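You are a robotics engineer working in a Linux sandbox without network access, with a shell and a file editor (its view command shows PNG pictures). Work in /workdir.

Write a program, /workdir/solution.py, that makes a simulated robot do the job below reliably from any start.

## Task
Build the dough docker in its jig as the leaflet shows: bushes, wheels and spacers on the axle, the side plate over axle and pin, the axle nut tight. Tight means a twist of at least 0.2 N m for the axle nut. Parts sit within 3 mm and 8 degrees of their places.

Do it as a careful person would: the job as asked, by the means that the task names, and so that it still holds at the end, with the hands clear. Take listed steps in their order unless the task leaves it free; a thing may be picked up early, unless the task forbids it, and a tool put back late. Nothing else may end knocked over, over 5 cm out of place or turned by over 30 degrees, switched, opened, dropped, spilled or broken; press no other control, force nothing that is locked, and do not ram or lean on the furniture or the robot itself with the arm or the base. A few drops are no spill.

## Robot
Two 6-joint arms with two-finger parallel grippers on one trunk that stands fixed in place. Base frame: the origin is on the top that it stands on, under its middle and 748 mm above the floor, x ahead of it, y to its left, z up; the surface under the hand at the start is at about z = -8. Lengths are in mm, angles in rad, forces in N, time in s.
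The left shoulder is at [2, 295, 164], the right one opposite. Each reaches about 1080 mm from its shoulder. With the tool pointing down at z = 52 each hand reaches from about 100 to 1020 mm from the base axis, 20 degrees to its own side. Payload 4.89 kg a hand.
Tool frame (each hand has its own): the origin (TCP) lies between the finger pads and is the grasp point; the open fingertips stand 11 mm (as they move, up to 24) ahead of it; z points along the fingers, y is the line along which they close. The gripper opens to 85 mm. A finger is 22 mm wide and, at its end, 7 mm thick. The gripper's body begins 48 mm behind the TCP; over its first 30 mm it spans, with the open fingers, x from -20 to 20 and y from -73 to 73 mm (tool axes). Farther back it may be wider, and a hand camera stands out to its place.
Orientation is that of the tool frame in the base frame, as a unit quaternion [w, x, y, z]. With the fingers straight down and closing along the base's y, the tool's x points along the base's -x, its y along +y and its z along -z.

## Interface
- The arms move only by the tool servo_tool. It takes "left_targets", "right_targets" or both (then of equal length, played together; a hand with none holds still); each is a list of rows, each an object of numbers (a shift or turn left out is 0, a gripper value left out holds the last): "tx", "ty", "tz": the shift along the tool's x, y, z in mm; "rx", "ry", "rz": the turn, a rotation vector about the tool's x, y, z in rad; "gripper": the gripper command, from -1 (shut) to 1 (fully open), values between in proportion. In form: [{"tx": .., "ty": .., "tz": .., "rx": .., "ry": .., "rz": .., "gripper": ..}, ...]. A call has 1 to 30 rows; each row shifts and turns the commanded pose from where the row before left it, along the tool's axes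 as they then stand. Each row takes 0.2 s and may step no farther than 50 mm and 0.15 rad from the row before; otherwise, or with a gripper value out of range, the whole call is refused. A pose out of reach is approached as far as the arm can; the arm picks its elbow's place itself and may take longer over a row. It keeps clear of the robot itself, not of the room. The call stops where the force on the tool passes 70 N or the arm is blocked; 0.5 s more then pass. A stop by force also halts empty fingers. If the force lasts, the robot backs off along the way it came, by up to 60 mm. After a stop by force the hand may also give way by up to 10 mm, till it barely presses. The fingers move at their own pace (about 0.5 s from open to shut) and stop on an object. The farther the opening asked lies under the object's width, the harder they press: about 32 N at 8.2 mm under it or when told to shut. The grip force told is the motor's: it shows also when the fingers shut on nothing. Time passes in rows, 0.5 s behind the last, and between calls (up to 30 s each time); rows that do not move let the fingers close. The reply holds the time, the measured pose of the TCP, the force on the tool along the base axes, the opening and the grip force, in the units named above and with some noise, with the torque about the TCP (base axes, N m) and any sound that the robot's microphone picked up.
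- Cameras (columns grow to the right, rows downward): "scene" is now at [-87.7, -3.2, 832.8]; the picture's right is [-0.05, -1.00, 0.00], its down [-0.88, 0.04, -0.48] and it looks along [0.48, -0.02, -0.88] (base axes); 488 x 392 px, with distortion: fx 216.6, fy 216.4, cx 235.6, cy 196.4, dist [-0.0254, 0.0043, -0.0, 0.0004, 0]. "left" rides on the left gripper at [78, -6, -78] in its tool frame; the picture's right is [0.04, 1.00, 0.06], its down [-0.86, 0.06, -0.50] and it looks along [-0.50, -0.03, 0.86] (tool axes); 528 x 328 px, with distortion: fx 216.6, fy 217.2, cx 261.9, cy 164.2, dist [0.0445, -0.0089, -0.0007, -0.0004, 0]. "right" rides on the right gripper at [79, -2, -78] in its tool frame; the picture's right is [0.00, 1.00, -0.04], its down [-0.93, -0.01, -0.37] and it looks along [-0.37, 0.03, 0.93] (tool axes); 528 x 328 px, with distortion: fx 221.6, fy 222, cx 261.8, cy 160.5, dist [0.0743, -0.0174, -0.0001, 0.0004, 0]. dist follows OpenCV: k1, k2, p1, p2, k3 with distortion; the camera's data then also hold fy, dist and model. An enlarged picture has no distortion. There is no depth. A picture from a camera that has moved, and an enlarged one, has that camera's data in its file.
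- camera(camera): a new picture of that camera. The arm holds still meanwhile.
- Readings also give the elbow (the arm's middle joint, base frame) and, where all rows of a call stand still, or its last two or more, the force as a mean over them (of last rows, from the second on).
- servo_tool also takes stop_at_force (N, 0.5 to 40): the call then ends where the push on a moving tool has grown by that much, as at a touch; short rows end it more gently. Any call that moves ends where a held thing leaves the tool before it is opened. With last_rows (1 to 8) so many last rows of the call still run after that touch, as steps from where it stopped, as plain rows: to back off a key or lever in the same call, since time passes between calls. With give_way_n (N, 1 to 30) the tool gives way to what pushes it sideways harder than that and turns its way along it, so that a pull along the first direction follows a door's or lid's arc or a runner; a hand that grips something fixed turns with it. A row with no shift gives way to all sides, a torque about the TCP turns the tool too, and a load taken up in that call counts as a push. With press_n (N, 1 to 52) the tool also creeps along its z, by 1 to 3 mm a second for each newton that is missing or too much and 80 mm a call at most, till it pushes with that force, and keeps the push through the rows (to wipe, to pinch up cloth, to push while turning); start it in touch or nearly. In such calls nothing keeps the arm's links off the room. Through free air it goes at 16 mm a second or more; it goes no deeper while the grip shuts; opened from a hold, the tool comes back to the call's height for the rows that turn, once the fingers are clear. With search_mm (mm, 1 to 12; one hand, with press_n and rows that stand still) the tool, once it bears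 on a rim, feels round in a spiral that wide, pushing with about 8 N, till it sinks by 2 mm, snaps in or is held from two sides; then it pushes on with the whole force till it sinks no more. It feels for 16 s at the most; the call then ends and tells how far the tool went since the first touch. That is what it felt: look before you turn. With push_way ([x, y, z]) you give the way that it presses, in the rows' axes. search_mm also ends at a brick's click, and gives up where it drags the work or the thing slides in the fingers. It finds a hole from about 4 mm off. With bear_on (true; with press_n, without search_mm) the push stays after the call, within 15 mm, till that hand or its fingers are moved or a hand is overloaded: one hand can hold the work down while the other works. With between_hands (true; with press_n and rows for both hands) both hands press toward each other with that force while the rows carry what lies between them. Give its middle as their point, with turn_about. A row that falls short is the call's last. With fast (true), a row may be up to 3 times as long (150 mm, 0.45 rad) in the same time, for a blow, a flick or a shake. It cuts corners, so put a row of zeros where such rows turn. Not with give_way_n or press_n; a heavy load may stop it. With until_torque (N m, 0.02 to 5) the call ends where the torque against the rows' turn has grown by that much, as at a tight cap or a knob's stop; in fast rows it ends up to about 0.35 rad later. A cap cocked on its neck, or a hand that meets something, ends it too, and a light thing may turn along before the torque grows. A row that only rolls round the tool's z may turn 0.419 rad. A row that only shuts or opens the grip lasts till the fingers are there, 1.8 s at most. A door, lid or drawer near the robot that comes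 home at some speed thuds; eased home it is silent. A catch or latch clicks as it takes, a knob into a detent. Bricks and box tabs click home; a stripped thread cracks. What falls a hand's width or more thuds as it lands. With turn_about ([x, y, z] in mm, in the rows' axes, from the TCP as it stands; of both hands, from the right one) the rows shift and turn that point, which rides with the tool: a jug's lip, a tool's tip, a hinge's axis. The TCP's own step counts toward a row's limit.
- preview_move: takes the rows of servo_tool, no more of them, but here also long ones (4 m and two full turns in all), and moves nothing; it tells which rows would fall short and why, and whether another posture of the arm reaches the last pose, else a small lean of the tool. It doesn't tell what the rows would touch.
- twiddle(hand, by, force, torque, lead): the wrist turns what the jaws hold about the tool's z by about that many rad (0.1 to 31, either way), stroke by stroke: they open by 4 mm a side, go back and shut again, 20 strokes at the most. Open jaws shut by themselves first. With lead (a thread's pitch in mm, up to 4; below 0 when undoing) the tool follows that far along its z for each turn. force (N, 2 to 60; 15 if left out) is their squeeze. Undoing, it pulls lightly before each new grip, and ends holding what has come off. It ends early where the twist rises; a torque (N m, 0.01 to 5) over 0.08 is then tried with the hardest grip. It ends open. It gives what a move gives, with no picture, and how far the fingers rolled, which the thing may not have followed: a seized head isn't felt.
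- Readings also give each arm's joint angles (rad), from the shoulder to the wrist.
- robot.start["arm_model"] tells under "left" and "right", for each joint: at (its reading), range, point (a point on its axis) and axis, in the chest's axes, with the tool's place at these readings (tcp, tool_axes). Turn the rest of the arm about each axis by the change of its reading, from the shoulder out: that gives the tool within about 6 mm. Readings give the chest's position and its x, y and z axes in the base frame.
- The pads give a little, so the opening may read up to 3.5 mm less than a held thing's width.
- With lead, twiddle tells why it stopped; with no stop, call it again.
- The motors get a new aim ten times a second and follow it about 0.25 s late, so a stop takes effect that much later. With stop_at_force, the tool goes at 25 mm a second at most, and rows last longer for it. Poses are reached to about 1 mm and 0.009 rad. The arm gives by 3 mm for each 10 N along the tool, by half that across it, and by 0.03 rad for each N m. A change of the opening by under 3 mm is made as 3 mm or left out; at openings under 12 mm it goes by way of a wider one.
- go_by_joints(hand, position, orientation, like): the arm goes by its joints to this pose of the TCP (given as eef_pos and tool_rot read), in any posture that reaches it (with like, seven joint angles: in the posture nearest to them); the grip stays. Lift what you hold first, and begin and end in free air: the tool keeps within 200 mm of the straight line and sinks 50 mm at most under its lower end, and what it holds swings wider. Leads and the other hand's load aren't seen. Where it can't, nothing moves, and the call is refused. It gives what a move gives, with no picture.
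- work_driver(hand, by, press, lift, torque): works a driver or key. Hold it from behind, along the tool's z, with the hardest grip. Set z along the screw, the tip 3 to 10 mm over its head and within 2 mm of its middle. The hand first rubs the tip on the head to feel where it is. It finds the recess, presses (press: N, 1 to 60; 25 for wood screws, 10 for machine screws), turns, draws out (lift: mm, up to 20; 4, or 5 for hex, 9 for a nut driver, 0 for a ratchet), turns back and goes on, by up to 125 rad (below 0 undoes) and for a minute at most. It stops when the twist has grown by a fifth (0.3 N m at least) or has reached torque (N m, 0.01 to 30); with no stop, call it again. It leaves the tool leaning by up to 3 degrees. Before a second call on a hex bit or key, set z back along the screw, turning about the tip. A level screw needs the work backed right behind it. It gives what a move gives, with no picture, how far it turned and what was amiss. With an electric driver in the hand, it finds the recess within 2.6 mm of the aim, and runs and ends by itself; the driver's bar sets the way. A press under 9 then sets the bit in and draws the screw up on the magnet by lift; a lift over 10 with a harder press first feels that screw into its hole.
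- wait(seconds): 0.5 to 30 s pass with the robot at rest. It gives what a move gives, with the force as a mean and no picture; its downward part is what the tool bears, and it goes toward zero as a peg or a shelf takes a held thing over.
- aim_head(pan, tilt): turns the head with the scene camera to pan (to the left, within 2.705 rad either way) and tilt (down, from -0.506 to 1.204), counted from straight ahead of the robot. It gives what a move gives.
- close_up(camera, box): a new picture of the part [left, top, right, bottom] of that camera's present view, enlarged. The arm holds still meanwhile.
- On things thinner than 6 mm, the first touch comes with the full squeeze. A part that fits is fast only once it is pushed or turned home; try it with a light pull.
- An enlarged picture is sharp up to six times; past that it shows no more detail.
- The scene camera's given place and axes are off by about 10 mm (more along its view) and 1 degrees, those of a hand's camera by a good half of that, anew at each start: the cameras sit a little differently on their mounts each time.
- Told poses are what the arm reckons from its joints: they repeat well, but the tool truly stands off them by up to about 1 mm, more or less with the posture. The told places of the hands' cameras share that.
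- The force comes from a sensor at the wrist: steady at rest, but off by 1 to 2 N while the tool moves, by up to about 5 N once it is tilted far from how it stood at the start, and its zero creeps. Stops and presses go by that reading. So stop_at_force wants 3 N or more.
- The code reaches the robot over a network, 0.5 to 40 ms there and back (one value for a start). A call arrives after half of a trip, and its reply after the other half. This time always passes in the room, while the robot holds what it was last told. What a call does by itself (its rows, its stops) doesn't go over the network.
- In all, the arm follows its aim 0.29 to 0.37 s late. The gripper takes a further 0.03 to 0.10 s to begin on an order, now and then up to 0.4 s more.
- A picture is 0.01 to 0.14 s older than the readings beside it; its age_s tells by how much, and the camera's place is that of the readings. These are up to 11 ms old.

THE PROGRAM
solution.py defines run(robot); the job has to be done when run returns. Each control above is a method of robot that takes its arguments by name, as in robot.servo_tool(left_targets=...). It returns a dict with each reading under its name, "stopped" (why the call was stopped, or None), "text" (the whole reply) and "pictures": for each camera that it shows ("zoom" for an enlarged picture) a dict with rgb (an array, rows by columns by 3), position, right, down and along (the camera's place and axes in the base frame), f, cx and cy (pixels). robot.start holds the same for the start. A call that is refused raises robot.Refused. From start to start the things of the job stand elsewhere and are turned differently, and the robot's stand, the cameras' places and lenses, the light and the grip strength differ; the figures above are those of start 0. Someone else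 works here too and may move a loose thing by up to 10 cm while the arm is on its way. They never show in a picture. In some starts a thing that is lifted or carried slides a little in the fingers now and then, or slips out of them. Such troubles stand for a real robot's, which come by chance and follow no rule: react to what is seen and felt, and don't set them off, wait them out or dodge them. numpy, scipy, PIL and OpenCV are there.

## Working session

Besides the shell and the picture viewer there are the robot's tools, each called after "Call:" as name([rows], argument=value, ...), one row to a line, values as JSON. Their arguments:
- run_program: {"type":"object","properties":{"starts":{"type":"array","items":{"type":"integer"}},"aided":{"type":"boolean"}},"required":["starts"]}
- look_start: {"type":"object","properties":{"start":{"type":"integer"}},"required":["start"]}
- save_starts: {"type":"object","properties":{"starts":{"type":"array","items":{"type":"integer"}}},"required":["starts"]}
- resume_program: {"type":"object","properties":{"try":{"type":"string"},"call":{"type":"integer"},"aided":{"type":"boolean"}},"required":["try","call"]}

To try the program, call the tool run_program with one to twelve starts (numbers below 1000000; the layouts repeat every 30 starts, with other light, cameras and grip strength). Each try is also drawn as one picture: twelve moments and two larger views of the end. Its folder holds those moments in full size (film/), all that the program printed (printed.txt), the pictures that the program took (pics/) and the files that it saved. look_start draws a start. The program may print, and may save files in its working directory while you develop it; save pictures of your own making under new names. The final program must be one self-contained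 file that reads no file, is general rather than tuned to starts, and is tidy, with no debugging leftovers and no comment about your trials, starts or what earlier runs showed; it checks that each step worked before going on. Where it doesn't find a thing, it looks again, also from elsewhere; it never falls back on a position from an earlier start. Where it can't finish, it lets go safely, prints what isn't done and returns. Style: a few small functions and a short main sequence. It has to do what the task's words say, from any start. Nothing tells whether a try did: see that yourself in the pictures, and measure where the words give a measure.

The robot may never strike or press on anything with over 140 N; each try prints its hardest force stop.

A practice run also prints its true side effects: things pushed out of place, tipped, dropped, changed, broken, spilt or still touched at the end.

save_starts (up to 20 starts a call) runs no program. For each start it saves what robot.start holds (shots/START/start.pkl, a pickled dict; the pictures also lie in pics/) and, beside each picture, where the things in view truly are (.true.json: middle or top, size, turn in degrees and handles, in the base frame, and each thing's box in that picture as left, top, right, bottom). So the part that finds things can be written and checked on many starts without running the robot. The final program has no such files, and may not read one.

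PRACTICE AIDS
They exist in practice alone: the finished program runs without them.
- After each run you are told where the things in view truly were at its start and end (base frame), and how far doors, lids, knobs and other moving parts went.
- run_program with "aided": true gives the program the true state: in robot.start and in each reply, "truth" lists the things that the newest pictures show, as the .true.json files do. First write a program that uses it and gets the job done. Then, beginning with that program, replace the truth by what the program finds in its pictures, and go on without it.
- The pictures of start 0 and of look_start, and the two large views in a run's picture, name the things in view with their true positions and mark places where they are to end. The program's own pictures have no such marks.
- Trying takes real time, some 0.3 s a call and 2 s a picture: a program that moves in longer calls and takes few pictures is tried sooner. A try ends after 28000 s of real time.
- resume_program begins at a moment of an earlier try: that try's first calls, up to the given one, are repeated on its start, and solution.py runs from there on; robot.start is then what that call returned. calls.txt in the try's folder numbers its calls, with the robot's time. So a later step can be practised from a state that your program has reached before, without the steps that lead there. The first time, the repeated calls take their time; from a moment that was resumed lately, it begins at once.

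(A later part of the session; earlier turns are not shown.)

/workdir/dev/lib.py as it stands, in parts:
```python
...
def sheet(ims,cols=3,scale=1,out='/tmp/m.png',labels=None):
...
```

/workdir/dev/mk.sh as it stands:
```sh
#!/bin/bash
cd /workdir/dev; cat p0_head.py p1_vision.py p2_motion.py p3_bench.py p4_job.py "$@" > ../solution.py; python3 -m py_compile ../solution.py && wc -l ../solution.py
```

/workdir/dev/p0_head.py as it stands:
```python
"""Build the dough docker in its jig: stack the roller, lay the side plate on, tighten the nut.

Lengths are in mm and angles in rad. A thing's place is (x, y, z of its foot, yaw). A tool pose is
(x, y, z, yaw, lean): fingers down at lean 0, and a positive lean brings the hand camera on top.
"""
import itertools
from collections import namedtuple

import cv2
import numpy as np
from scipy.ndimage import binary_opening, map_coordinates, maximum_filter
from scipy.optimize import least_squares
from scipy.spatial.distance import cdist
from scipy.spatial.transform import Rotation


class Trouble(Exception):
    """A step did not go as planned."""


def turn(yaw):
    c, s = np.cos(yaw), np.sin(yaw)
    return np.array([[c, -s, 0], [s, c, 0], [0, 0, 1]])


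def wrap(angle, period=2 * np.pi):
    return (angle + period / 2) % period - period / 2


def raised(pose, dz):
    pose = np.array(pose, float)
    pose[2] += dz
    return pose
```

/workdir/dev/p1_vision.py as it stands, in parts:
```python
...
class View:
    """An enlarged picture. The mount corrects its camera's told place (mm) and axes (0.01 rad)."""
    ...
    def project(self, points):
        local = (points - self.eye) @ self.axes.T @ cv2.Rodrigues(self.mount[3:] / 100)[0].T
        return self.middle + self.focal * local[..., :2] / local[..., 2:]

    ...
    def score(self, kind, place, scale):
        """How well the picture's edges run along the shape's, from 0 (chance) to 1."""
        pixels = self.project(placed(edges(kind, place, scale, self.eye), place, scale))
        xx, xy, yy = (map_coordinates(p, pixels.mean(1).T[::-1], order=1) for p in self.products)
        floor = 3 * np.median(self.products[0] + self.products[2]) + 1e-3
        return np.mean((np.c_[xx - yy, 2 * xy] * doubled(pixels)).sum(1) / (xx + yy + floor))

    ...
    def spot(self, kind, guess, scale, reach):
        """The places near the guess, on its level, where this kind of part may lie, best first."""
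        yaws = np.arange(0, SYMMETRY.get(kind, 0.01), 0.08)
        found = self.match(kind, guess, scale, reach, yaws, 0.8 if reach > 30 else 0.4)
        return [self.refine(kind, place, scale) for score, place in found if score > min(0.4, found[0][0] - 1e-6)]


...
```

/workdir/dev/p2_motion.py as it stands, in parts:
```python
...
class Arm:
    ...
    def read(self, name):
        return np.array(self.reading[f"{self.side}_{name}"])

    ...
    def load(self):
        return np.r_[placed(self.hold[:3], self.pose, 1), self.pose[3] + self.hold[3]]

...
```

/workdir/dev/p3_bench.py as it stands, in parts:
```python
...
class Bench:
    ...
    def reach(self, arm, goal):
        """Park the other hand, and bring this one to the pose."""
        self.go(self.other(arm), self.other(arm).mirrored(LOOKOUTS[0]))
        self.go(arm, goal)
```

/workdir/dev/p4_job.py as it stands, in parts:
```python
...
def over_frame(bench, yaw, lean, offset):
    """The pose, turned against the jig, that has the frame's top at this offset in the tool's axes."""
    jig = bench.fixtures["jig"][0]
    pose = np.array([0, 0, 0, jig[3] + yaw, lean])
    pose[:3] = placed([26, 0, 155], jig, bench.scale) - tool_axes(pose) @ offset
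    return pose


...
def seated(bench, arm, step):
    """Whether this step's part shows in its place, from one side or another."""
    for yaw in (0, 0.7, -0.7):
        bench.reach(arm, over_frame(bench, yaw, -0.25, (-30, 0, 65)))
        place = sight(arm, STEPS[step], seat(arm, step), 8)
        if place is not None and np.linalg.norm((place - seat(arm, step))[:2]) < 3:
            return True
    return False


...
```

```bash
cd /workdir/dev; cat > ed.py <<'E'
def sub(f,a,b):
    f='/workdir/dev/'+f
    s=open(f).read(); assert s.count(a)==1,(f,a,s.count(a)); open(f,'w').write(s.replace(a,b))
E
python3 - <<'E'
from ed import sub
sub('p4_job.py','''        bench.reach(arm, over_frame(bench, yaw, -0.25, (-30, 0, 65)))
''','''        try:
            bench.reach(arm, over_frame(bench, yaw, -0.25, (-30, 0, 65)))
        except Trouble:
            continue
''')
E
./mk.sh p9_debug.py; nproc
```

```text
988 ../solution.py
2
```

Call:
run_program(starts=[0,1,2,3,4,5], aided=true)

```text
start 0: the program ran to its end; ended at 2197 s after 2230 calls; force stops 0; side effects: none; picture: runs/012_start0/film.png
truly, at the start (base frame, mm): end bush middle [414.0, -274.0, -3.0], turned -53.0 degrees; pin wheel middle [125.0, -65.0, -1.0], turned -32.0 degrees; spacer ring middle [178.0, -6.0, -3.0], turned -53.0 degrees; pin wheel middle [408.0, 178.0, -1.0], turned 2.0 degrees; spacer ring middle [222.0, 307.0, -3.0], turned 155.0 degrees; spacer ring middle [206.0, -205.0, -3.0], turned -18.0 degrees; pin wheel middle [225.0, 121.0, -1.0], turned 129.0 degrees; spacer ring middle [467.0, -203.0, -3.0], turned -11.0 degrees; pin wheel middle [439.0, 64.0, -1.0], turned 104.0 degrees; end bush middle [364.0, 50.0, -3.0], turned 175.0 degrees; side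 plate middle [250.0, 43.0, -5.0], turned -99.0 degrees; axle nut middle [149.0, -218.0, -1.0], turned -153.0 degrees; leaflet middle [633.0, -33.0, 126.0], turned -93.0 degrees; docker frame middle [335.0, -71.0, 81.0], turned -96.0 degrees; wooden rest middle [392.0, -196.0, -1.0], turned -104.0 degrees
truly, at the end (base frame, mm): pin wheel middle [251.0, -62.0, 98.0], turned -69.0 degrees; pin wheel middle [251.0, -62.0, 29.0], turned -15.0 degrees; pin wheel middle [252.0, -62.0, 121.0], turned 93.0 degrees; pin wheel middle [252.0, -62.0, 75.0], turned 165.0 degrees; spacer ring middle [252.0, -62.0, 40.0], turned -9.0 degrees; pin wheel middle [252.0, -63.0, 52.0], turned 109.0 degrees; side plate middle [276.0, -65.0, 141.0], turned -6.0 degrees; axle nut middle [221.0, -304.0, 4.0], turned 161.0 degrees
step 2: the fingers missed the wheel
step 5: the right hand fell short
step 13: the nut slipped out of the fingers
step 13: no nut is to be seen
step 13: no nut is to be seen
step 13: no nut is to be seen
step 13: no nut is to be seen
step 13: no nut is to be seen
step 13: no nut is to be seen
step 13: no nut is to be seen
step 13: no nut is to be seen
step 13: no nut is to be seen
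step 13: no nut is to be seen
step 13: no nut is to be seen
step 13: no nut is to be seen
step 13: no nut is to be seen
step 13: no nut is to be seen
Stopped: the nut could not be fitted. Not fitted: nut.
real 2885 s, 2230 calls, 1672 pics

start 1: the program ran to its end; ended at 869 s after 461 calls; force stops 0; side effects: none; picture: runs/012_start1/film.png
truly, at the start (base frame, mm): pin wheel middle [383.0, 175.0, 5.0], turned -147.0 degrees; spacer ring middle [201.0, -41.0, 3.0], turned -176.0 degrees; pin wheel middle [249.0, -151.0, 5.0], turned 42.0 degrees; spacer ring middle [459.0, -432.0, 3.0], turned -49.0 degrees; pin wheel middle [95.0, 165.0, 5.0], turned 80.0 degrees; spacer ring middle [352.0, -157.0, 3.0], turned -138.0 degrees; pin wheel middle [243.0, 337.0, 5.0], turned -177.0 degrees; spacer ring middle [216.0, 21.0, 3.0], turned -57.0 degrees; pin wheel middle [321.0, 53.0, 5.0], turned -175.0 degrees; end bush middle [383.0, -432.0, 3.0], turned -23.0 degrees; side plate middle [281.0, -391.0, 0.0], turned 36.0 degrees; axle nut middle [233.0, -293.0, 5.0], turned 6.0 degrees; docker frame middle [363.0, -62.0, 86.0], turned -86.0 degrees; leaflet middle [636.0, 2.0, 141.0], turned -77.0 degrees; wooden rest middle [452.0, -226.0, 5.0], turned -55.0 degrees
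truly, at the end (base frame, mm): pin wheel middle [280.0, -67.0, 34.0], turned -151.0 degrees; pin wheel middle [280.0, -67.0, 80.0], turned 101.0 degrees; spacer ring middle [280.0, -66.0, 46.0], turned -47.0 degrees; pin wheel middle [280.0, -67.0, 126.0], turned 67.0 degrees; spacer ring middle [280.0, -67.0, 69.0], turned 174.0 degrees; pin wheel middle [280.0, -67.0, 103.0], turned -168.0 degrees; pin wheel middle [281.0, -67.0, 57.0], turned -169.0 degrees; side plate middle [305.0, -65.0, 147.0], turned -177.0 degrees; axle nut middle [280.0, -67.0, 156.0], turned -142.0 degrees; wooden rest middle [452.0, -226.0, 5.0], turned -55.0 degrees
step 12: the left hand fell short
step 13: the nut has slid in the fingers
step 13: the nut has slid in the fingers
step 13: the nut has slid in the fingers
real 1062 s, 461 calls, 108 pics

start 2: the program ran to its end; ended at 117 s after 126 calls; force stops 0; side effects: none; picture: runs/012_start2/film.png
truly, at the start (base frame, mm): end bush middle [367.0, 293.0, 0.0], turned -172.0 degrees; pin wheel middle [143.0, -170.0, 2.0], turned 46.0 degrees; spacer ring middle [299.0, -219.0, 0.0], turned 138.0 degrees; pin wheel middle [437.0, 74.0, 2.0], turned 151.0 degrees; spacer ring middle [310.0, 155.0, 0.0], turned -115.0 degrees; pin wheel middle [258.0, -166.0, 2.0], turned 85.0 degrees; spacer ring middle [16.0, -178.0, 0.0], turned 123.0 degrees; pin wheel middle [326.0, -170.0, 2.0], turned -109.0 degrees; spacer ring middle [185.0, -250.0, 0.0], turned 173.0 degrees; pin wheel middle [382.0, 188.0, 2.0], turned -115.0 degrees; side plate middle [221.0, 4.0, -2.0], turned -157.0 degrees; axle nut middle [326.0, -307.0, 3.0], turned -81.0 degrees; leaflet middle [616.0, -142.0, 119.0], turned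 -99.0 degrees; docker frame middle [361.0, -92.0, 83.0], turned -101.0 degrees; wooden rest middle [393.0, -268.0, 3.0], turned -47.0 degrees
truly, at the end (base frame, mm): end bush middle [367.0, 293.0, 0.0], turned -172.0 degrees; pin wheel middle [143.0, -170.0, 2.0], turned 46.0 degrees; spacer ring middle [299.0, -219.0, 0.0], turned 138.0 degrees; pin wheel middle [437.0, 74.0, 2.0], turned 151.0 degrees; spacer ring middle [310.0, 155.0, 0.0], turned -115.0 degrees; pin wheel middle [258.0, -166.0, 2.0], turned 85.0 degrees; spacer ring middle [16.0, -178.0, 0.0], turned 123.0 degrees; pin wheel middle [326.0, -170.0, 2.0], turned -109.0 degrees; spacer ring middle [185.0, -250.0, 0.0], turned 173.0 degrees; pin wheel middle [382.0, 188.0, 2.0], turned -115.0 degrees; side plate middle [221.0, 4.0, -2.0], turned -157.0 degrees; axle nut middle [326.0, -307.0, 3.0], turned -81.0 degrees; leaflet middle [616.0, -142.0, 119.0], turned -99.0 degrees; wooden rest middle [393.0, -268.0, 3.0], turned -47.0 degrees
Stopped: the pictures of the jig do not agree. Not fitted: bush, wheel, spacer, wheel, spacer, wheel, spacer, wheel, spacer, wheel, bush, plate, nut.
real 100 s, 126 calls, 54 pics

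start 3: the program ran to its end; ended at 1082 s after 711 calls; force stops 0; side effects: none; picture: runs/012_start3/film.png
truly, at the start (base frame, mm): end bush middle [514.0, -293.0, 0.0], turned 47.0 degrees; pin wheel middle [347.0, 101.0, 2.0], turned -38.0 degrees; spacer ring middle [281.0, -128.0, 0.0], turned 85.0 degrees; pin wheel middle [393.0, 36.0, 2.0], turned -112.0 degrees; spacer ring middle [313.0, -230.0, 0.0], turned 95.0 degrees; pin wheel middle [224.0, 118.0, 2.0], turned 7.0 degrees; spacer ring middle [495.0, -168.0, 0.0], turned 103.0 degrees; pin wheel middle [460.0, 142.0, 2.0], turned -126.0 degrees; spacer ring middle [313.0, -170.0, 0.0], turned 171.0 degrees; pin wheel middle [263.0, 258.0, 2.0], turned -126.0 degrees; side plate middle [370.0, -407.0, -2.0], turned 162.0 degrees; axle nut middle [205.0, -136.0, 3.0], turned 159.0 degrees; wooden rest middle [420.0, -206.0, 3.0], turned -76.0 degrees; docker frame middle [355.0, -61.0, 86.0], turned -89.0 degrees; leaflet middle [643.0, -6.0, 125.0], turned -85.0 degrees
truly, at the end (base frame, mm): 
step 12: the plate slipped out of the fingers
step 12: the plate slipped out of the fingers
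step 13: the nut has slid in the fingers
step 13: the nut slipped out of the fingers
step 13: the nut has slid in the fingers
step 13: the nut has slid in the fingers
step 13: the nut has slid in the fingers
step 13: the nut has slid in the fingers
step 13: the nut has slid in the fingers
step 13: the nut has slid in the fingers
step 13: the nut has slid in the fingers
step 13: the nut has slid in the fingers
step 13: the nut has slid in the fingers
step 13: the nut has slid in the fingers
step 13: the nut has slid in the fingers
step 13: the nut has slid in the fingers
step 13: the nut has slid in the fingers
step 13: the nut has slid in the fingers
Stopped: the nut could not be fitted. Not fitted: nut.
real 830 s, 711 calls, 166 pics

start 4: the program ran to its end; ended at 786 s after 438 calls; force stops 0; side effects: none; picture: runs/012_start4/film.png
truly, at the start (base frame, mm): pin wheel middle [173.0, 48.0, 5.0], turned 61.0 degrees; pin wheel middle [474.0, 31.0, 5.0], turned 172.0 degrees; spacer ring middle [512.0, -335.0, 3.0], turned 38.0 degrees; pin wheel middle [250.0, 220.0, 5.0], turned -139.0 degrees; spacer ring middle [437.0, -230.0, 3.0], turned -74.0 degrees; pin wheel middle [499.0, 152.0, 5.0], turned 171.0 degrees; spacer ring middle [289.0, -165.0, 3.0], turned 114.0 degrees; pin wheel middle [396.0, 176.0, 5.0], turned 135.0 degrees; side plate middle [189.0, 84.0, 0.0], turned 165.0 degrees; axle nut middle [204.0, -120.0, 5.0], turned -37.0 degrees; leaflet middle [664.0, 10.0, 139.0], turned -101.0 degrees; docker frame middle [371.0, -47.0, 87.0], turned -102.0 degrees; wooden rest middle [373.0, -189.0, 5.0], turned 59.0 degrees
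truly, at the end (base frame, mm): end bush middle [287.0, -30.0, 140.0], turned -13.0 degrees; pin wheel middle [287.0, -31.0, 128.0], turned -58.0 degrees; pin wheel middle [287.0, -30.0, 104.0], turned -111.0 degrees; spacer ring middle [287.0, -30.0, 46.0], turned 21.0 degrees; pin wheel middle [287.0, -31.0, 35.0], turned -167.0 degrees; spacer ring middle [287.0, -30.0, 70.0], turned -70.0 degrees; pin wheel middle [287.0, -30.0, 81.0], turned 158.0 degrees; pin wheel middle [287.0, -30.0, 58.0], turned 139.0 degrees; side plate middle [312.0, -35.0, 149.0], turned 168.0 degrees; axle nut middle [287.0, -30.0, 158.0], turned -8.0 degrees
step 10: the wheel has slid in the fingers
real 1031 s, 438 calls, 125 pics

start 5: the program ran to its end; ended at 2525 s after 2314 calls; force stops 0; side effects: none; picture: runs/012_start5/film.png
truly, at the start (base frame, mm): end bush middle [83.0, -73.0, 0.0], turned -143.0 degrees; pin wheel middle [168.0, 7.0, 2.0], turned 102.0 degrees; spacer ring middle [-7.0, -247.0, 0.0], turned -111.0 degrees; pin wheel middle [396.0, -227.0, 2.0], turned 73.0 degrees; spacer ring middle [347.0, -335.0, 0.0], turned 90.0 degrees; pin wheel middle [290.0, 64.0, 2.0], turned -52.0 degrees; spacer ring middle [263.0, -145.0, 0.0], turned 24.0 degrees; pin wheel middle [194.0, 292.0, 2.0], turned -145.0 degrees; pin wheel middle [279.0, 199.0, 2.0], turned -2.0 degrees; end bush middle [112.0, -190.0, 0.0], turned -91.0 degrees; side plate middle [212.0, -240.0, -3.0], turned 0.0 degrees; axle nut middle [70.0, -125.0, 2.0], turned -101.0 degrees; leaflet middle [555.0, -7.0, 131.0], turned -91.0 degrees; docker frame middle [269.0, -80.0, 86.0], turned -92.0 degrees; wooden rest middle [305.0, -241.0, 2.0], turned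 -92.0 degrees
truly, at the end (base frame, mm): pin wheel middle [182.0, -76.0, 128.0], turned 97.0 degrees; pin wheel middle [182.0, -76.0, 32.0], turned 59.0 degrees; pin wheel middle [181.0, -76.0, 80.0], turned -51.0 degrees; pin wheel middle [182.0, -76.0, 104.0], turned -138.0 degrees; pin wheel middle [182.0, -76.0, 56.0], turned 3.0 degrees; side plate middle [208.0, -78.0, 149.0], turned -1.0 degrees; axle nut middle [182.0, -76.0, 159.0], turned -11.0 degrees
step 1: the right hand fell short
step 13: no nut is to be seen
step 13: no nut is to be seen
step 13: no nut is to be seen
step 13: no nut is to be seen
step 13: no nut is to be seen
step 13: no nut is to be seen
step 13: no nut is to be seen
step 13: no nut is to be seen
step 13: no nut is to be seen
step 13: no nut is to be seen
step 13: no nut is to be seen
step 13: no nut is to be seen
step 13: no nut is to be seen
step 13: no nut is to be seen
step 13: no nut is to be seen
Stopped: the nut could not be fitted. Not fitted: nut.
real 3593 s, 2314 calls, 1696 pics
```

```bash
cd /workdir; for s in 0 1 3 4 5; do echo "== $s"; awk '/> build \(12\)/{p=1} p' runs/012_start$s/log.txt | cut -c1-230 | head -48; done | head -260
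```

```text
== 0
> build (12)
> approach (nut)
   456 servo l t617 15  [501.6, 399.1, 400.9] F [0.2, -0.8, -0.4] gap 37.1 0.1  
   458 servo r t620 13  [151.4, -215.1, 95.0] F [0.8, 0.0, 0.5] gap 62.8 0.0  
   459 servo r t621 1  [151.4, -215.1, 95.1] F [0.1, 0.1, 0.2] gap 38.6 0.0  
  SIGHT 460 nut [148.5 -218.7 -7.7 0.00] -> ('[0.3 0.9 0.0 0.00]', 'score 0.75')
< approach (right,[148.9 -217.8 -7.7 0.00],[152.7 -215.0 22.5 0.63 0.30],24.7,38.7,False) cpu 0.5
> take (nut,(right,[148.9 -217.8 -7.7 0.00],[152.7 -215.0 22.5 0.63 0.30],24.7,38.7,False))
   461 servo r t622 1  [152.6, -215.0, 84.7] F [0.8, 0.2, -0.4] gap 38.6 0.1  
   462 servo r t627 21 {'stop_at_force': 6} [153.8, -214.6, 23.2] F [0.7, 0.2, 0.3] gap 38.6 0.1  
   463 servo r t628 1  [153.8, -214.6, 23.2] F [0.6, 0.2, 0.4] gap 25.0 31.8  
   464 servo r t629 3  [152.2, -215.2, 94.2] F [0.4, 0.2, -1.4] gap 25.0 31.5  
< take None cpu 0.0
> free_spot (right)
< free_spot [275.0 -200.0 23.2 0.63 0.30] cpu 1.0
   466 servo r t632 4  [275.4, -199.8, 94.9] F [0.3, -0.3, -1.1] gap 25.0 32.1  
   467 servo r t637 22 {'stop_at_force': 5} [275.2, -198.9, 28.4] F [1.2, -0.1, -0.8] gap 25.0 31.3  
   468 servo r t639 14 {'stop_at_force': 4} [274.7, -200.2, 23.0] F [0.7, -0.1, -0.3] gap 25.0 31.3 stopped in row 8 (right hand): the force on the tool changed by as much as was asked 
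   469 servo r t640 1  [274.8, -200.2, 22.9] F [0.8, -0.2, -0.5] gap 36.7 0.1  
   470 servo r t641 3  [274.9, -199.5, 95.9] F [0.9, 0.6, -0.2] gap 36.7 0.1  
> approach (nut)
   472 servo r t644 6  [270.4, -203.4, 92.1] F [1.5, 0.2, -0.5] gap 36.7 0.0  
   473 servo r t645 1  [270.4, -203.3, 92.0] F [1.1, 0.2, -0.2] gap 39.8 0.1  
  SIGHT 474 nut [270.0 -203.6 -7.7 0.00] -> ('[0.1 0.3 0.0 -0.00]', 'score 0.79')
< approach (right,[270.1 -203.3 -7.7 0.00],[270.1 -203.3 20.3 0.00 0.00],24.7,38.7,True) cpu 0.5
> take (nut,(right,[270.1 -203.3 -7.7 0.00],[270.1 -203.3 20.3 0.00 0.00],24.7,38.7,True))
   475 servo r t646 1  [269.5, -203.4, 82.1] F [-0.4, 0.5, 0.1] gap 39.8 0.0  
   476 servo r t651 21 {'stop_at_force': 6} [269.8, -203.9, 21.4] F [0.6, -0.6, 0.3] gap 39.8 0.0  
   477 servo r t652 1  [269.8, -203.9, 21.4] F [1.0, -0.4, 0.5] gap 25.0 31.5  
   478 servo r t653 3  [269.7, -203.0, 92.6] F [0.7, -0.1, -0.7] gap 25.0 31.7  
< take None cpu 0.0
> line_up (right,[251.5 -61.9 143.3 -0.11])
   480 servo r t655 9  [256.5, -99.9, 206.5] F [0.6, 0.3, -0.4] gap 0.0 25.9 stopped in row 8 (right hand): the held thing left the tool; the commanded pose is now the measured one ['heard: thud']
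!  line_up Trouble('the nut slipped out of the fingers')
> seated (right,12)
   482 servo r t656 2  [231.2, -59.6, 196.8] F [0.0, -0.4, 0.2] gap 0.0 26.5  
  SIGHT 483 nut [251.5 -61.9 143.3 -0.11] -> None
   485 servo r t658 6  [239.4, -89.6, 197.0] F [0.3, -0.2, 0.7] gap 0.0 25.6  
  SIGHT 486 nut [251.5 -61.9 143.3 -0.11] -> None
   488 servo r t662 16  [244.8, -32.0, 196.4] F [0.3, 0.2, 0.3] gap 0.0 25.4  
  SIGHT 489 nut [251.5 -61.9 143.3 -0.11] -> None
< seated False cpu 0.2
> approach (nut)
   491 servo r t666 13  [500.4, -400.4, 400.4] F [0.2, 0.7, -0.2] gap 0.0 25.8  
SURVEY nut 0 () wood 936
   515 servo r t686 7  [438.5, -159.2, 418.1] F [0.1, -0.3, -0.5] gap 0.0 26.4  
   517 servo l t688 7  [439.2, 159.8, 419.5] F [0.3, 0.0, -0.4] gap 37.1 0.2  
SURVEY nut 0 () wood 1003
== 1
> build (12)
> approach (nut)
   373 servo l t543 15  [498.3, 399.5, 402.5] F [-0.6, -1.0, -0.3] gap 36.8 0.1  
   375 servo r t546 11  [236.3, -290.3, 101.3] F [0.7, 0.0, 0.2] gap 30.0 0.0  
   376 servo r t547 1  [236.3, -290.2, 101.3] F [0.5, -0.2, 0.4] gap 39.2 0.1  
  SIGHT 377 nut [232.6 -291.9 -1.2 0.00] -> ('[0.0 -1.4 0.0 0.00]', 'score 0.79')
< approach (right,[232.7 -293.3 -1.2 0.00],[237.1 -291.9 29.0 0.31 0.30],24.7,38.7,False) cpu 0.7
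> take (nut,(right,[232.7 -293.3 -1.2 0.00],[237.1 -291.9 29.0 0.31 0.30],24.7,38.7,False))
   378 servo r t548 1  [236.9, -291.8, 91.3] F [-1.0, -0.1, 0.5] gap 39.2 0.0  
   379 servo r t552 21 {'stop_at_force': 6} [237.7, -291.9, 29.1] F [0.1, 0.3, 0.1] gap 39.2 0.1  
   380 servo r t554 1  [237.5, -291.9, 29.1] F [0.0, 0.2, 0.2] gap 24.8 33.3  
   381 servo r t555 3  [237.7, -291.3, 101.5] F [0.0, 0.2, -1.0] gap 24.8 32.8  
< take None cpu 0.0
> free_spot (right)
< free_spot [300.0 -250.0 29.1 0.31 0.30] cpu 1.5
   383 servo r t558 2  [300.4, -249.7, 101.0] F [-0.4, -0.2, -0.7] gap 24.8 33.5  
   384 servo r t563 22 {'stop_at_force': 5} [300.3, -249.8, 34.7] F [-0.3, 0.1, -0.1] gap 24.8 32.9  
   385 servo r t565 14 {'stop_at_force': 4} [300.1, -249.9, 29.2] F [-0.2, 0.3, 0.4] gap 24.8 33.1 stopped in row 9 (right hand): the force on the tool changed by as much as was asked 
   386 servo r t566 1  [300.1, -249.9, 29.1] F [-0.3, 0.3, 0.1] gap 36.8 0.1  
   387 servo r t567 3  [300.0, -249.7, 100.9] F [-0.3, 0.1, -0.3] gap 36.8 0.0  
> approach (nut)
   389 servo r t569 4  [294.8, -251.7, 98.9] F [0.3, -0.1, 0.0] gap 36.8 0.2  
   390 servo r t570 1  [294.8, -251.7, 98.9] F [0.2, -0.1, 0.1] gap 39.6 0.0  
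  SIGHT 391 nut [295.3 -251.4 -1.2 -0.01] -> ('[-0.5 -0.5 0.0 0.01]', 'score 0.80')
< approach (right,[294.8 -252.0 -1.2 0.00],[294.8 -252.0 26.8 -0.01 0.00],24.7,38.7,True) cpu 0.8
> take (nut,(right,[294.8 -252.0 -1.2 0.00],[294.8 -252.0 26.8 -0.01 0.00],24.7,38.7,True))
   392 servo r t571 1  [295.1, -252.7, 89.5] F [-0.3, 0.0, 0.4] gap 39.6 0.1  
   393 servo r t576 21 {'stop_at_force': 6} [294.5, -251.6, 25.8] F [-0.1, 0.1, 0.4] gap 39.6 0.1  
   394 servo r t577 1  [294.5, -251.5, 25.8] F [-0.4, 0.0, 0.6] gap 24.4 32.1  
   395 servo r t578 3  [295.2, -252.7, 98.8] F [0.0, -0.3, -0.9] gap 24.4 33.1  
< take None cpu 0.0
> line_up (right,[280.2 -67.5 149.3 0.07])
   397 servo r t581 9  [279.3, -67.6, 212.1] F [-0.3, -0.6, -0.5] gap 24.4 32.4  
  SIGHT 398 nut [279.6 -67.6 185.1 0.07] -> None
!  line_up Trouble('the nut has slid in the fingers')
> free_spot (right)
< free_spot [275.0 -200.0 25.8 0.07 0.00] cpu 1.4
   400 servo r t585 9  [275.7, -200.6, 98.3] F [-0.2, -0.3, 0.1] gap 24.4 32.8  
   401 servo r t590 23 {'stop_at_force': 5} [275.7, -200.3, 32.2] F [0.1, -0.4, 0.1] gap 24.4 32.7  
   402 servo r t592 15 {'stop_at_force': 4} [276.0, -200.5, 26.0] F [-0.2, 0.0, 0.4] gap 24.4 32.9 stopped in row 8 (right hand): the force on the tool changed by as much as was asked 
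   403 servo r t593 1  [276.0, -200.5, 26.0] F [0.1, -0.2, 0.4] gap 36.4 0.0  
   404 servo r t595 3  [273.8, -200.3, 97.9] F [-0.4, 0.2, -0.5] gap 36.4 0.1  
> approach (nut)
   405 servo r t597 1  [273.9, -200.2, 97.8] F [-0.4, 0.2, -0.6] gap 39.2 0.1  
  SIGHT 406 nut [276.3 -200.5 -1.2 0.07] -> ('[0.5 0.1 0.0 -0.07]', 'score 0.78')
< approach (right,[276.7 -200.4 -1.2 0.00],[276.7 -200.4 26.8 0.07 0.00],24.7,38.7,True) cpu 0.7
> take (nut,(right,[276.7 -200.4 -1.2 0.00],[276.7 -200.4 26.8 0.07 0.00],24.7,38.7,True))
   407 servo r t598 1  [277.3, -200.2, 88.9] F [-0.6, 0.0, 0.6] gap 39.2 0.1  
== 3
> build (12)
> approach (nut)
   399 servo r t544 8  [204.6, -134.7, 94.9] F [0.2, 0.7, 0.2] gap 37.6 0.0  
   400 servo r t545 1  [204.6, -134.7, 94.9] F [0.1, 0.6, 0.4] gap 40.7 0.0  
  SIGHT 401 nut [204.9 -135.6 -5.1 0.00] -> ('[0.3 -0.7 0.0 0.00]', 'score 0.74')
< approach (right,[205.2 -136.4 -5.1 0.00],[205.2 -136.4 22.9 0.00 0.00],25.3,39.3,True) cpu 0.7
> take (nut,(right,[205.2 -136.4 -5.1 0.00],[205.2 -136.4 22.9 0.00 0.00],25.3,39.3,True))
   402 servo r t546 1  [205.0, -136.5, 84.8] F [0.0, 0.4, 0.7] gap 40.7 0.0  
   403 servo r t551 21 {'stop_at_force': 6} [205.6, -136.6, 24.2] F [-0.3, 0.7, 0.4] gap 40.7 0.1  
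   404 servo r t552 1  [205.7, -136.6, 24.2] F [0.1, 0.8, 0.7] gap 25.6 22.8  
   405 servo r t553 3  [204.4, -136.5, 94.9] F [-0.1, 0.5, -0.2] gap 25.6 22.4  
< take None cpu 0.0
> line_up (right,[269.6 -63.0 149.5 0.02])
   407 servo r t555 8  [270.7, -61.8, 214.0] F [-0.6, -0.2, -0.6] gap 25.6 22.6  
  SIGHT 408 nut [270.2 -61.8 184.7 0.02] -> None
!  line_up Trouble('the nut has slid in the fingers')
> free_spot (right)
< free_spot [275.0 75.0 24.2 0.02 0.00] cpu 1.3
   410 servo r t559 9  [275.0, 74.5, 95.5] F [-0.6, 0.9, 0.1] gap 25.6 23.4  
   411 servo r t564 22 {'stop_at_force': 5} [274.8, 74.8, 29.4] F [-0.3, 0.7, 0.1] gap 25.6 22.6  
   412 servo r t566 14 {'stop_at_force': 4} [275.1, 74.6, 24.1] F [-0.4, 0.3, 0.4] gap 25.6 22.8 stopped in row 8 (right hand): the force on the tool changed by as much as was asked 
   413 servo r t567 1  [275.1, 74.6, 24.1] F [-0.2, 0.5, 0.8] gap 37.6 0.0  
   414 servo r t568 3  [274.8, 74.5, 96.3] F [-0.4, 0.6, -0.6] gap 37.6 0.0  
> approach (nut)
   416 servo r t574 24  [500.2, -398.2, 403.1] F [-0.1, 0.8, 0.2] gap 37.6 0.1  
   418 servo l t578 13  [275.5, 74.3, 93.1] F [0.7, 0.5, 0.2] gap 64.0 0.1  
   419 servo l t579 1  [275.5, 74.4, 93.1] F [0.6, 0.6, 0.5] gap 39.3 0.0  
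  SIGHT 420 nut [274.6 74.6 -4.2 0.02] -> ('[-0.3 0.0 0.0 -0.02]', 'score 0.81')
< approach (left,[274.3 74.6 -4.2 0.00],[274.3 74.6 23.7 0.02 0.00],25.1,39.1,True) cpu 0.7
> take (nut,(left,[274.3 74.6 -4.2 0.00],[274.3 74.6 23.7 0.02 0.00],25.1,39.1,True))
   421 servo l t580 1  [274.4, 75.0, 86.1] F [0.3, -0.3, 0.7] gap 39.3 0.1  
   422 servo l t584 21 {'stop_at_force': 6} [274.6, 75.3, 23.1] F [0.3, -0.1, 0.5] gap 39.3 0.1  
   423 servo l t585 1  [274.6, 75.3, 23.1] F [0.2, 0.7, 0.7] gap 25.6 22.4  
   424 servo l t586 3  [274.1, 74.5, 96.1] F [0.0, 0.0, 0.1] gap 25.6 22.4  
< take None cpu 0.0
> line_up (left,[269.3 -63.1 149.2 0.02])
   426 servo r t587 1  [500.2, -398.9, 399.7] F [-0.6, 0.5, -0.2] gap 37.6 0.0  
   428 servo l t589 9  [271.7, 42.0, 212.1] F [-0.9, 0.6, 0.7] gap 0.0 17.7 stopped in row 6 (left hand): the held thing left the tool; the commanded pose is now the measured one ['heard: thud']
!  line_up Trouble('the nut slipped out of the fingers')
> seated (left,12)
   430 servo l t590 3  [249.5, -62.8, 202.7] F [0.5, 0.1, 0.2] gap 0.0 17.8  
  SIGHT 431 nut [269.3 -63.1 149.2 0.02] -> None
   433 servo l t592 6  [261.2, -90.8, 204.1] F [0.1, 0.5, 0.3] gap 0.0 17.7  
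  SIGHT 434 nut [269.3 -63.1 149.2 0.02] -> None
   436 servo l t596 16  [259.7, -33.7, 203.1] F [0.9, 0.3, -0.2] gap 0.0 17.4  
  SIGHT 437 nut [269.3 -63.1 149.2 0.02] -> None
< seated False cpu 0.2
> approach (nut)
== 4
> build (12)
> approach (nut)
   412 servo l t576 14  [501.2, 398.6, 401.5] F [0.6, -0.7, -0.5] gap 37.2 0.0  
   414 servo r t580 13  [203.6, -120.2, 97.7] F [0.3, 0.5, -0.2] gap 30.5 0.0  
   415 servo r t581 1  [203.4, -120.1, 97.6] F [0.1, 0.2, -0.3] gap 39.2 0.0  
  SIGHT 416 nut [203.7 -120.0 -1.2 0.00] -> ('[0.4 0.2 0.0 0.00]', 'score 0.77')
< approach (right,[204.2 -119.7 -1.2 0.00],[204.2 -119.7 26.8 0.00 0.00],25.0,39.0,True) cpu 0.7
> take (nut,(right,[204.2 -119.7 -1.2 0.00],[204.2 -119.7 26.8 0.00 0.00],25.0,39.0,True))
   417 servo r t582 1  [204.5, -119.8, 89.2] F [-0.4, -0.1, 0.0] gap 39.2 0.1  
   418 servo r t586 21 {'stop_at_force': 6} [204.8, -119.4, 26.3] F [0.0, 0.4, 0.0] gap 39.2 0.1  
   419 servo r t588 1  [204.8, -119.3, 26.3] F [0.5, 0.4, -0.3] gap 24.0 28.6  
   420 servo r t589 3  [203.8, -120.4, 98.6] F [0.0, 0.0, -0.7] gap 24.0 29.0  
< take None cpu 0.0
> line_up (right,[287.6 -30.6 151.6 -0.20])
   422 servo r t591 9  [287.5, -30.1, 214.1] F [-0.2, 0.3, -0.7] gap 24.0 29.2  
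  SIGHT 423 nut [286.9 -30.0 186.6 -0.21] -> ('[0.3 -0.6 0.0 0.21]', 'score 0.63')
   424 servo r t592 1  [288.4, -31.0, 196.2] F [0.0, 0.1, -0.8] gap 24.0 28.3  
< line_up [288.0 -30.1 179.1 -0.21 0.00] cpu 0.1
> lower (right,[288.0 -30.1 179.1 -0.21 0.00],8.9)
   425 servo r t595 10 {'stop_at_force': 9} [287.5, -29.8, 185.9] F [0.0, 0.1, 0.6] gap 24.0 29.1 stopped in row 10 (right hand): the force on the tool changed by as much as was asked 
< lower None cpu 0.0
> tighten (right,[288.0 -30.1 179.1 -0.21 0.00])
   426 twidd r t658 0 {'hand': 'right', 'by': 20, 'lead': 1.0, 'torque': 0.35} [287.7, -29.7, 184.0] F [0.0, 0.4, -0.1] gap 37.2 0.1  ['fingers rolled: 17.453', 'strokes: 7']
   427 twidd r t721 0 {'hand': 'right', 'by': 20, 'lead': 1.0, 'torque': 0.35} [287.9, -29.9, 182.3] F [0.4, 0.1, -0.4] gap 37.2 0.1  ['fingers rolled: 15.708', 'strokes: 6']
   428 twidd r t776 0 {'hand': 'right', 'by': 20, 'lead': 1.0, 'torque': 0.35} [287.3, -30.5, 180.1] F [0.1, 0.1, -0.3] gap 36.8 0.0 the twist at the wrist rose to the torque asked for ['fingers rolled: 9.774', 'strokes: 6']
< tighten None cpu 0.3
   429 servo r t778 1  [287.3, -30.5, 180.1] F [0.4, 0.2, -0.3] gap 48.8 0.1  
   430 servo r t778 2  [286.9, -30.3, 214.9] F [0.7, -0.2, -0.2] gap 48.8 0.0  
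> seated (right,12)
   432 servo r t780 6  [268.3, -26.7, 204.9] F [0.4, 0.5, -0.3] gap 48.8 0.1  
  SIGHT 433 nut [287.6 -30.6 151.6 -0.20] -> None
   435 servo r t782 6  [272.5, -56.9, 205.5] F [0.7, 0.4, -0.3] gap 48.8 0.1  
  SIGHT 436 nut [287.6 -30.6 151.6 -0.20] -> ('[-0.7 0.3 0.0 0.20]', 'score 0.60')
< seated True cpu 0.1
< build None cpu 1.2
   438 servo r t786 12  [499.9, -399.8, 400.6] F [0.2, 0.4, -0.1] gap 48.8 0.1  
FIX {'leaflet': ('[663.0 10.0 -1.2 -0.19]', np.float64(1.06)), 'jig': ('[287.4 -30.6 -1.2 -0.20]', np.float64(0.974))} [('[287.3 -30.2 -1.7 -0.20]', np.float64(0.9738369493426797), '[-1.8 -3.7 0.3 -0.15 0.46 0.52]'), ('[287.6 -30.
== 5
> build (12)
> approach (nut)
   456 servo l t691 16  [498.2, 402.4, 398.6] F [0.0, -0.5, 0.3] gap 38.1 0.0  
   458 servo r t695 15  [68.0, -126.5, 94.1] F [0.9, -0.1, -0.5] gap 38.1 0.0  
   459 servo r t695 1  [68.9, -125.7, 94.2] F [1.1, -0.1, -0.1] gap 38.1 0.1  
  SIGHT 460 nut [69.2 -125.3 -5.3 0.00] -> ('[-0.1 0.1 0.0 0.00]', 'score 0.82')
< approach (right,[69.1 -125.2 -5.3 0.00],[69.1 -125.2 22.6 0.00 0.00],25.6,39.6,True) cpu 0.6
> take (nut,(right,[69.1 -125.2 -5.3 0.00],[69.1 -125.2 22.6 0.00 0.00],25.6,39.6,True))
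   461 servo r t697 1  [69.0, -125.4, 84.7] F [0.7, 0.1, -0.3] gap 40.9 0.0  
   462 servo r t702 21 {'stop_at_force': 6} [69.3, -124.6, 21.7] F [0.7, 0.0, 0.0] gap 40.9 0.1  
   463 servo r t703 1  [69.3, -124.6, 21.6] F [0.6, -0.1, 0.1] gap 25.2 24.3  
   464 servo r t704 3  [68.6, -126.0, 94.8] F [1.0, 0.4, -1.3] gap 25.2 23.8  
< take None cpu 0.0
> line_up (right,[181.6 -76.1 150.8 -0.04])
   466 servo r t707 9  [181.6, -76.5, 212.7] F [0.6, 0.0, -0.8] gap 25.2 23.9  
  SIGHT 467 nut [181.4 -76.5 185.8 -0.04] -> ('[-0.0 -0.4 0.0 0.04]', 'score 0.62')
   468 servo r t708 1  [181.8, -75.3, 194.5] F [0.5, 0.3, -0.6] gap 25.2 24.1  
< line_up [181.9 -75.7 177.7 -0.04 0.00] cpu 0.1
> lower (right,[181.9 -75.7 177.7 -0.04 0.00],9.2)
   469 servo r t710 10 {'stop_at_force': 9} [181.7, -75.2, 184.5] F [1.1, 0.2, 0.4] gap 24.9 23.8 stopped in row 10 (right hand): the force on the tool changed by as much as was asked 
< lower None cpu 0.0
> tighten (right,[181.9 -75.7 177.7 -0.04 0.00])
   470 twidd r t773 0 {'hand': 'right', 'by': 20, 'lead': 1.0, 'torque': 0.35} [181.6, -76.4, 180.5] F [1.1, 0.0, -0.6] gap 38.1 0.1  ['fingers rolled: 17.453', 'strokes: 7']
   471 twidd r t834 0 {'hand': 'right', 'by': 20, 'lead': 1.0, 'torque': 0.35} [181.8, -76.5, 176.6] F [0.6, -0.1, -0.6] gap 37.5 0.1  ['fingers rolled: 15.708', 'strokes: 6']
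   472 twidd r t898 0 {'hand': 'right', 'by': 20, 'lead': 1.0, 'torque': 0.35} [182.1, -76.4, 175.5] F [0.8, 0.2, -0.1] gap 37.2 0.0  ['fingers rolled: 15.708', 'strokes: 6']
   473 twidd r t936 0 {'hand': 'right', 'by': 20, 'lead': 1.0, 'torque': 0.35} [181.7, -74.9, 175.3] F [0.9, 0.4, -0.5] gap 37.5 0.2 the twist at the wrist rose to the torque asked for ['fingers rolled: 3.613', 'strokes: 4']
< tighten None cpu 0.4
   474 servo r t937 1  [181.7, -74.9, 175.3] F [0.8, 0.4, -0.3] gap 49.6 0.0  
   475 servo r t938 2  [181.6, -74.7, 213.9] F [0.9, 0.4, -0.8] gap 49.6 0.1  
> seated (right,12)
   477 servo r t939 3  [162.1, -75.3, 204.8] F [0.4, 0.5, -0.2] gap 49.6 0.1  
  SIGHT 478 nut [181.6 -76.1 150.8 -0.04] -> None
   480 servo r t941 6  [171.5, -104.7, 203.5] F [0.6, 1.8, -0.6] gap 49.6 0.0  
  SIGHT 481 nut [181.6 -76.1 150.8 -0.04] -> None
   483 servo r t944 11  [174.7, -47.2, 204.3] F [0.5, -0.3, -0.3] gap 49.6 0.0  
  SIGHT 484 nut [181.6 -76.1 150.8 -0.04] -> None
< seated False cpu 0.2
> approach (nut)
   486 servo r t947 13  [499.2, -400.5, 400.6] F [0.6, 0.5, -1.0] gap 49.6 0.1  
SURVEY nut 0 () wood 1447
   510 servo l t968 7  [439.3, 159.3, 419.3] F [0.3, -0.2, 0.5] gap 38.1 0.1  
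   512 servo r t970 7  [438.5, -159.6, 420.8] F [1.2, 0.3, -0.7] gap 49.6 0.1  
SURVEY nut 0 () wood 1232
   540 servo r t995 12  [380.2, -329.3, 298.3] F [0.3, -0.9, -0.1] gap 49.6 0.1  
   542 servo l t998 12  [381.0, 330.7, 299.4] F [0.0, -0.7, 0.5] gap 38.1 0.1  
SURVEY nut 0 () wood 2345
   575 servo l t1026 16  [400.0, 479.5, 299.6] F [1.0, -0.8, -0.3] gap 38.1 0.0  
   577 servo r t1030 16  [400.1, -480.5, 299.7] F [0.4, 1.0, 0.0] gap 49.6 0.0  
```

```bash
cd /workdir; cat > /tmp/t.py <<'E'
exec(open('/workdir/dev/lib.py').read())
ims=[];lab=[];keep=[]
for st in (1,3,4,5,0):
    d=pickle.load(open(f'runs/012_start{st}/dbg.pkl','rb'))
    for s in d['sights']:
        keep.append(dict(s,start=st,pic=d['pics'][s['n']]))
    S=[s for s in d['sights'] if s['kind']=='nut']
    for s in {1:S[:3]+S[-2:],3:S[:2],4:S,5:S}.get(st,[]):
        v=View(d['pics'][s['n']],s['mount']); im=v.rgb.copy()
        f=v.spot('nut',s['guess'],s['scale'],8)[0]
        c=v.project(raised(f,10)[:3]).astype(int); 
        im=cv2.resize(cv2.getRectSubPix(im,(260,260),(float(c[0]),float(c[1]))),(330,330))
        ims.append(im); lab.append('%d %d %s %.2f %s'%(st,s['call'],s['side'],v.score('nut',f,s['scale']),(f-s['guess'])[:2]))
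    del d
pickle.dump(keep,open('dev/s12.pkl','wb'))
sheet(ims,4,1,labels=lab)
E
python3 /tmp/t.py; du -sh runs/*; df -h /workdir | tail -1
```

```text
8.3M	runs/002_start0
9.4M	runs/003_start0
5.0M	runs/004_start0
41M	runs/005_start0
26M	runs/006_start0
49M	runs/007_start5
50M	runs/008_start1
51M	runs/008_start10
49M	runs/008_start11
52M	runs/008_start2
51M	runs/008_start3
50M	runs/008_start30
52M	runs/008_start4
50M	runs/008_start6
52M	runs/008_start7
32M	runs/008_start8
53M	runs/008_start9
124M	runs/009_start0
7.0M	runs/010_start0
5.3M	runs/011_start8
1.3G	runs/012_start0
85M	runs/012_start1
47M	runs/012_start2
134M	runs/012_start3
102M	runs/012_start4
1.3G	runs/012_start5
/dev/vda        252G  5.3G   76G   7% /
```

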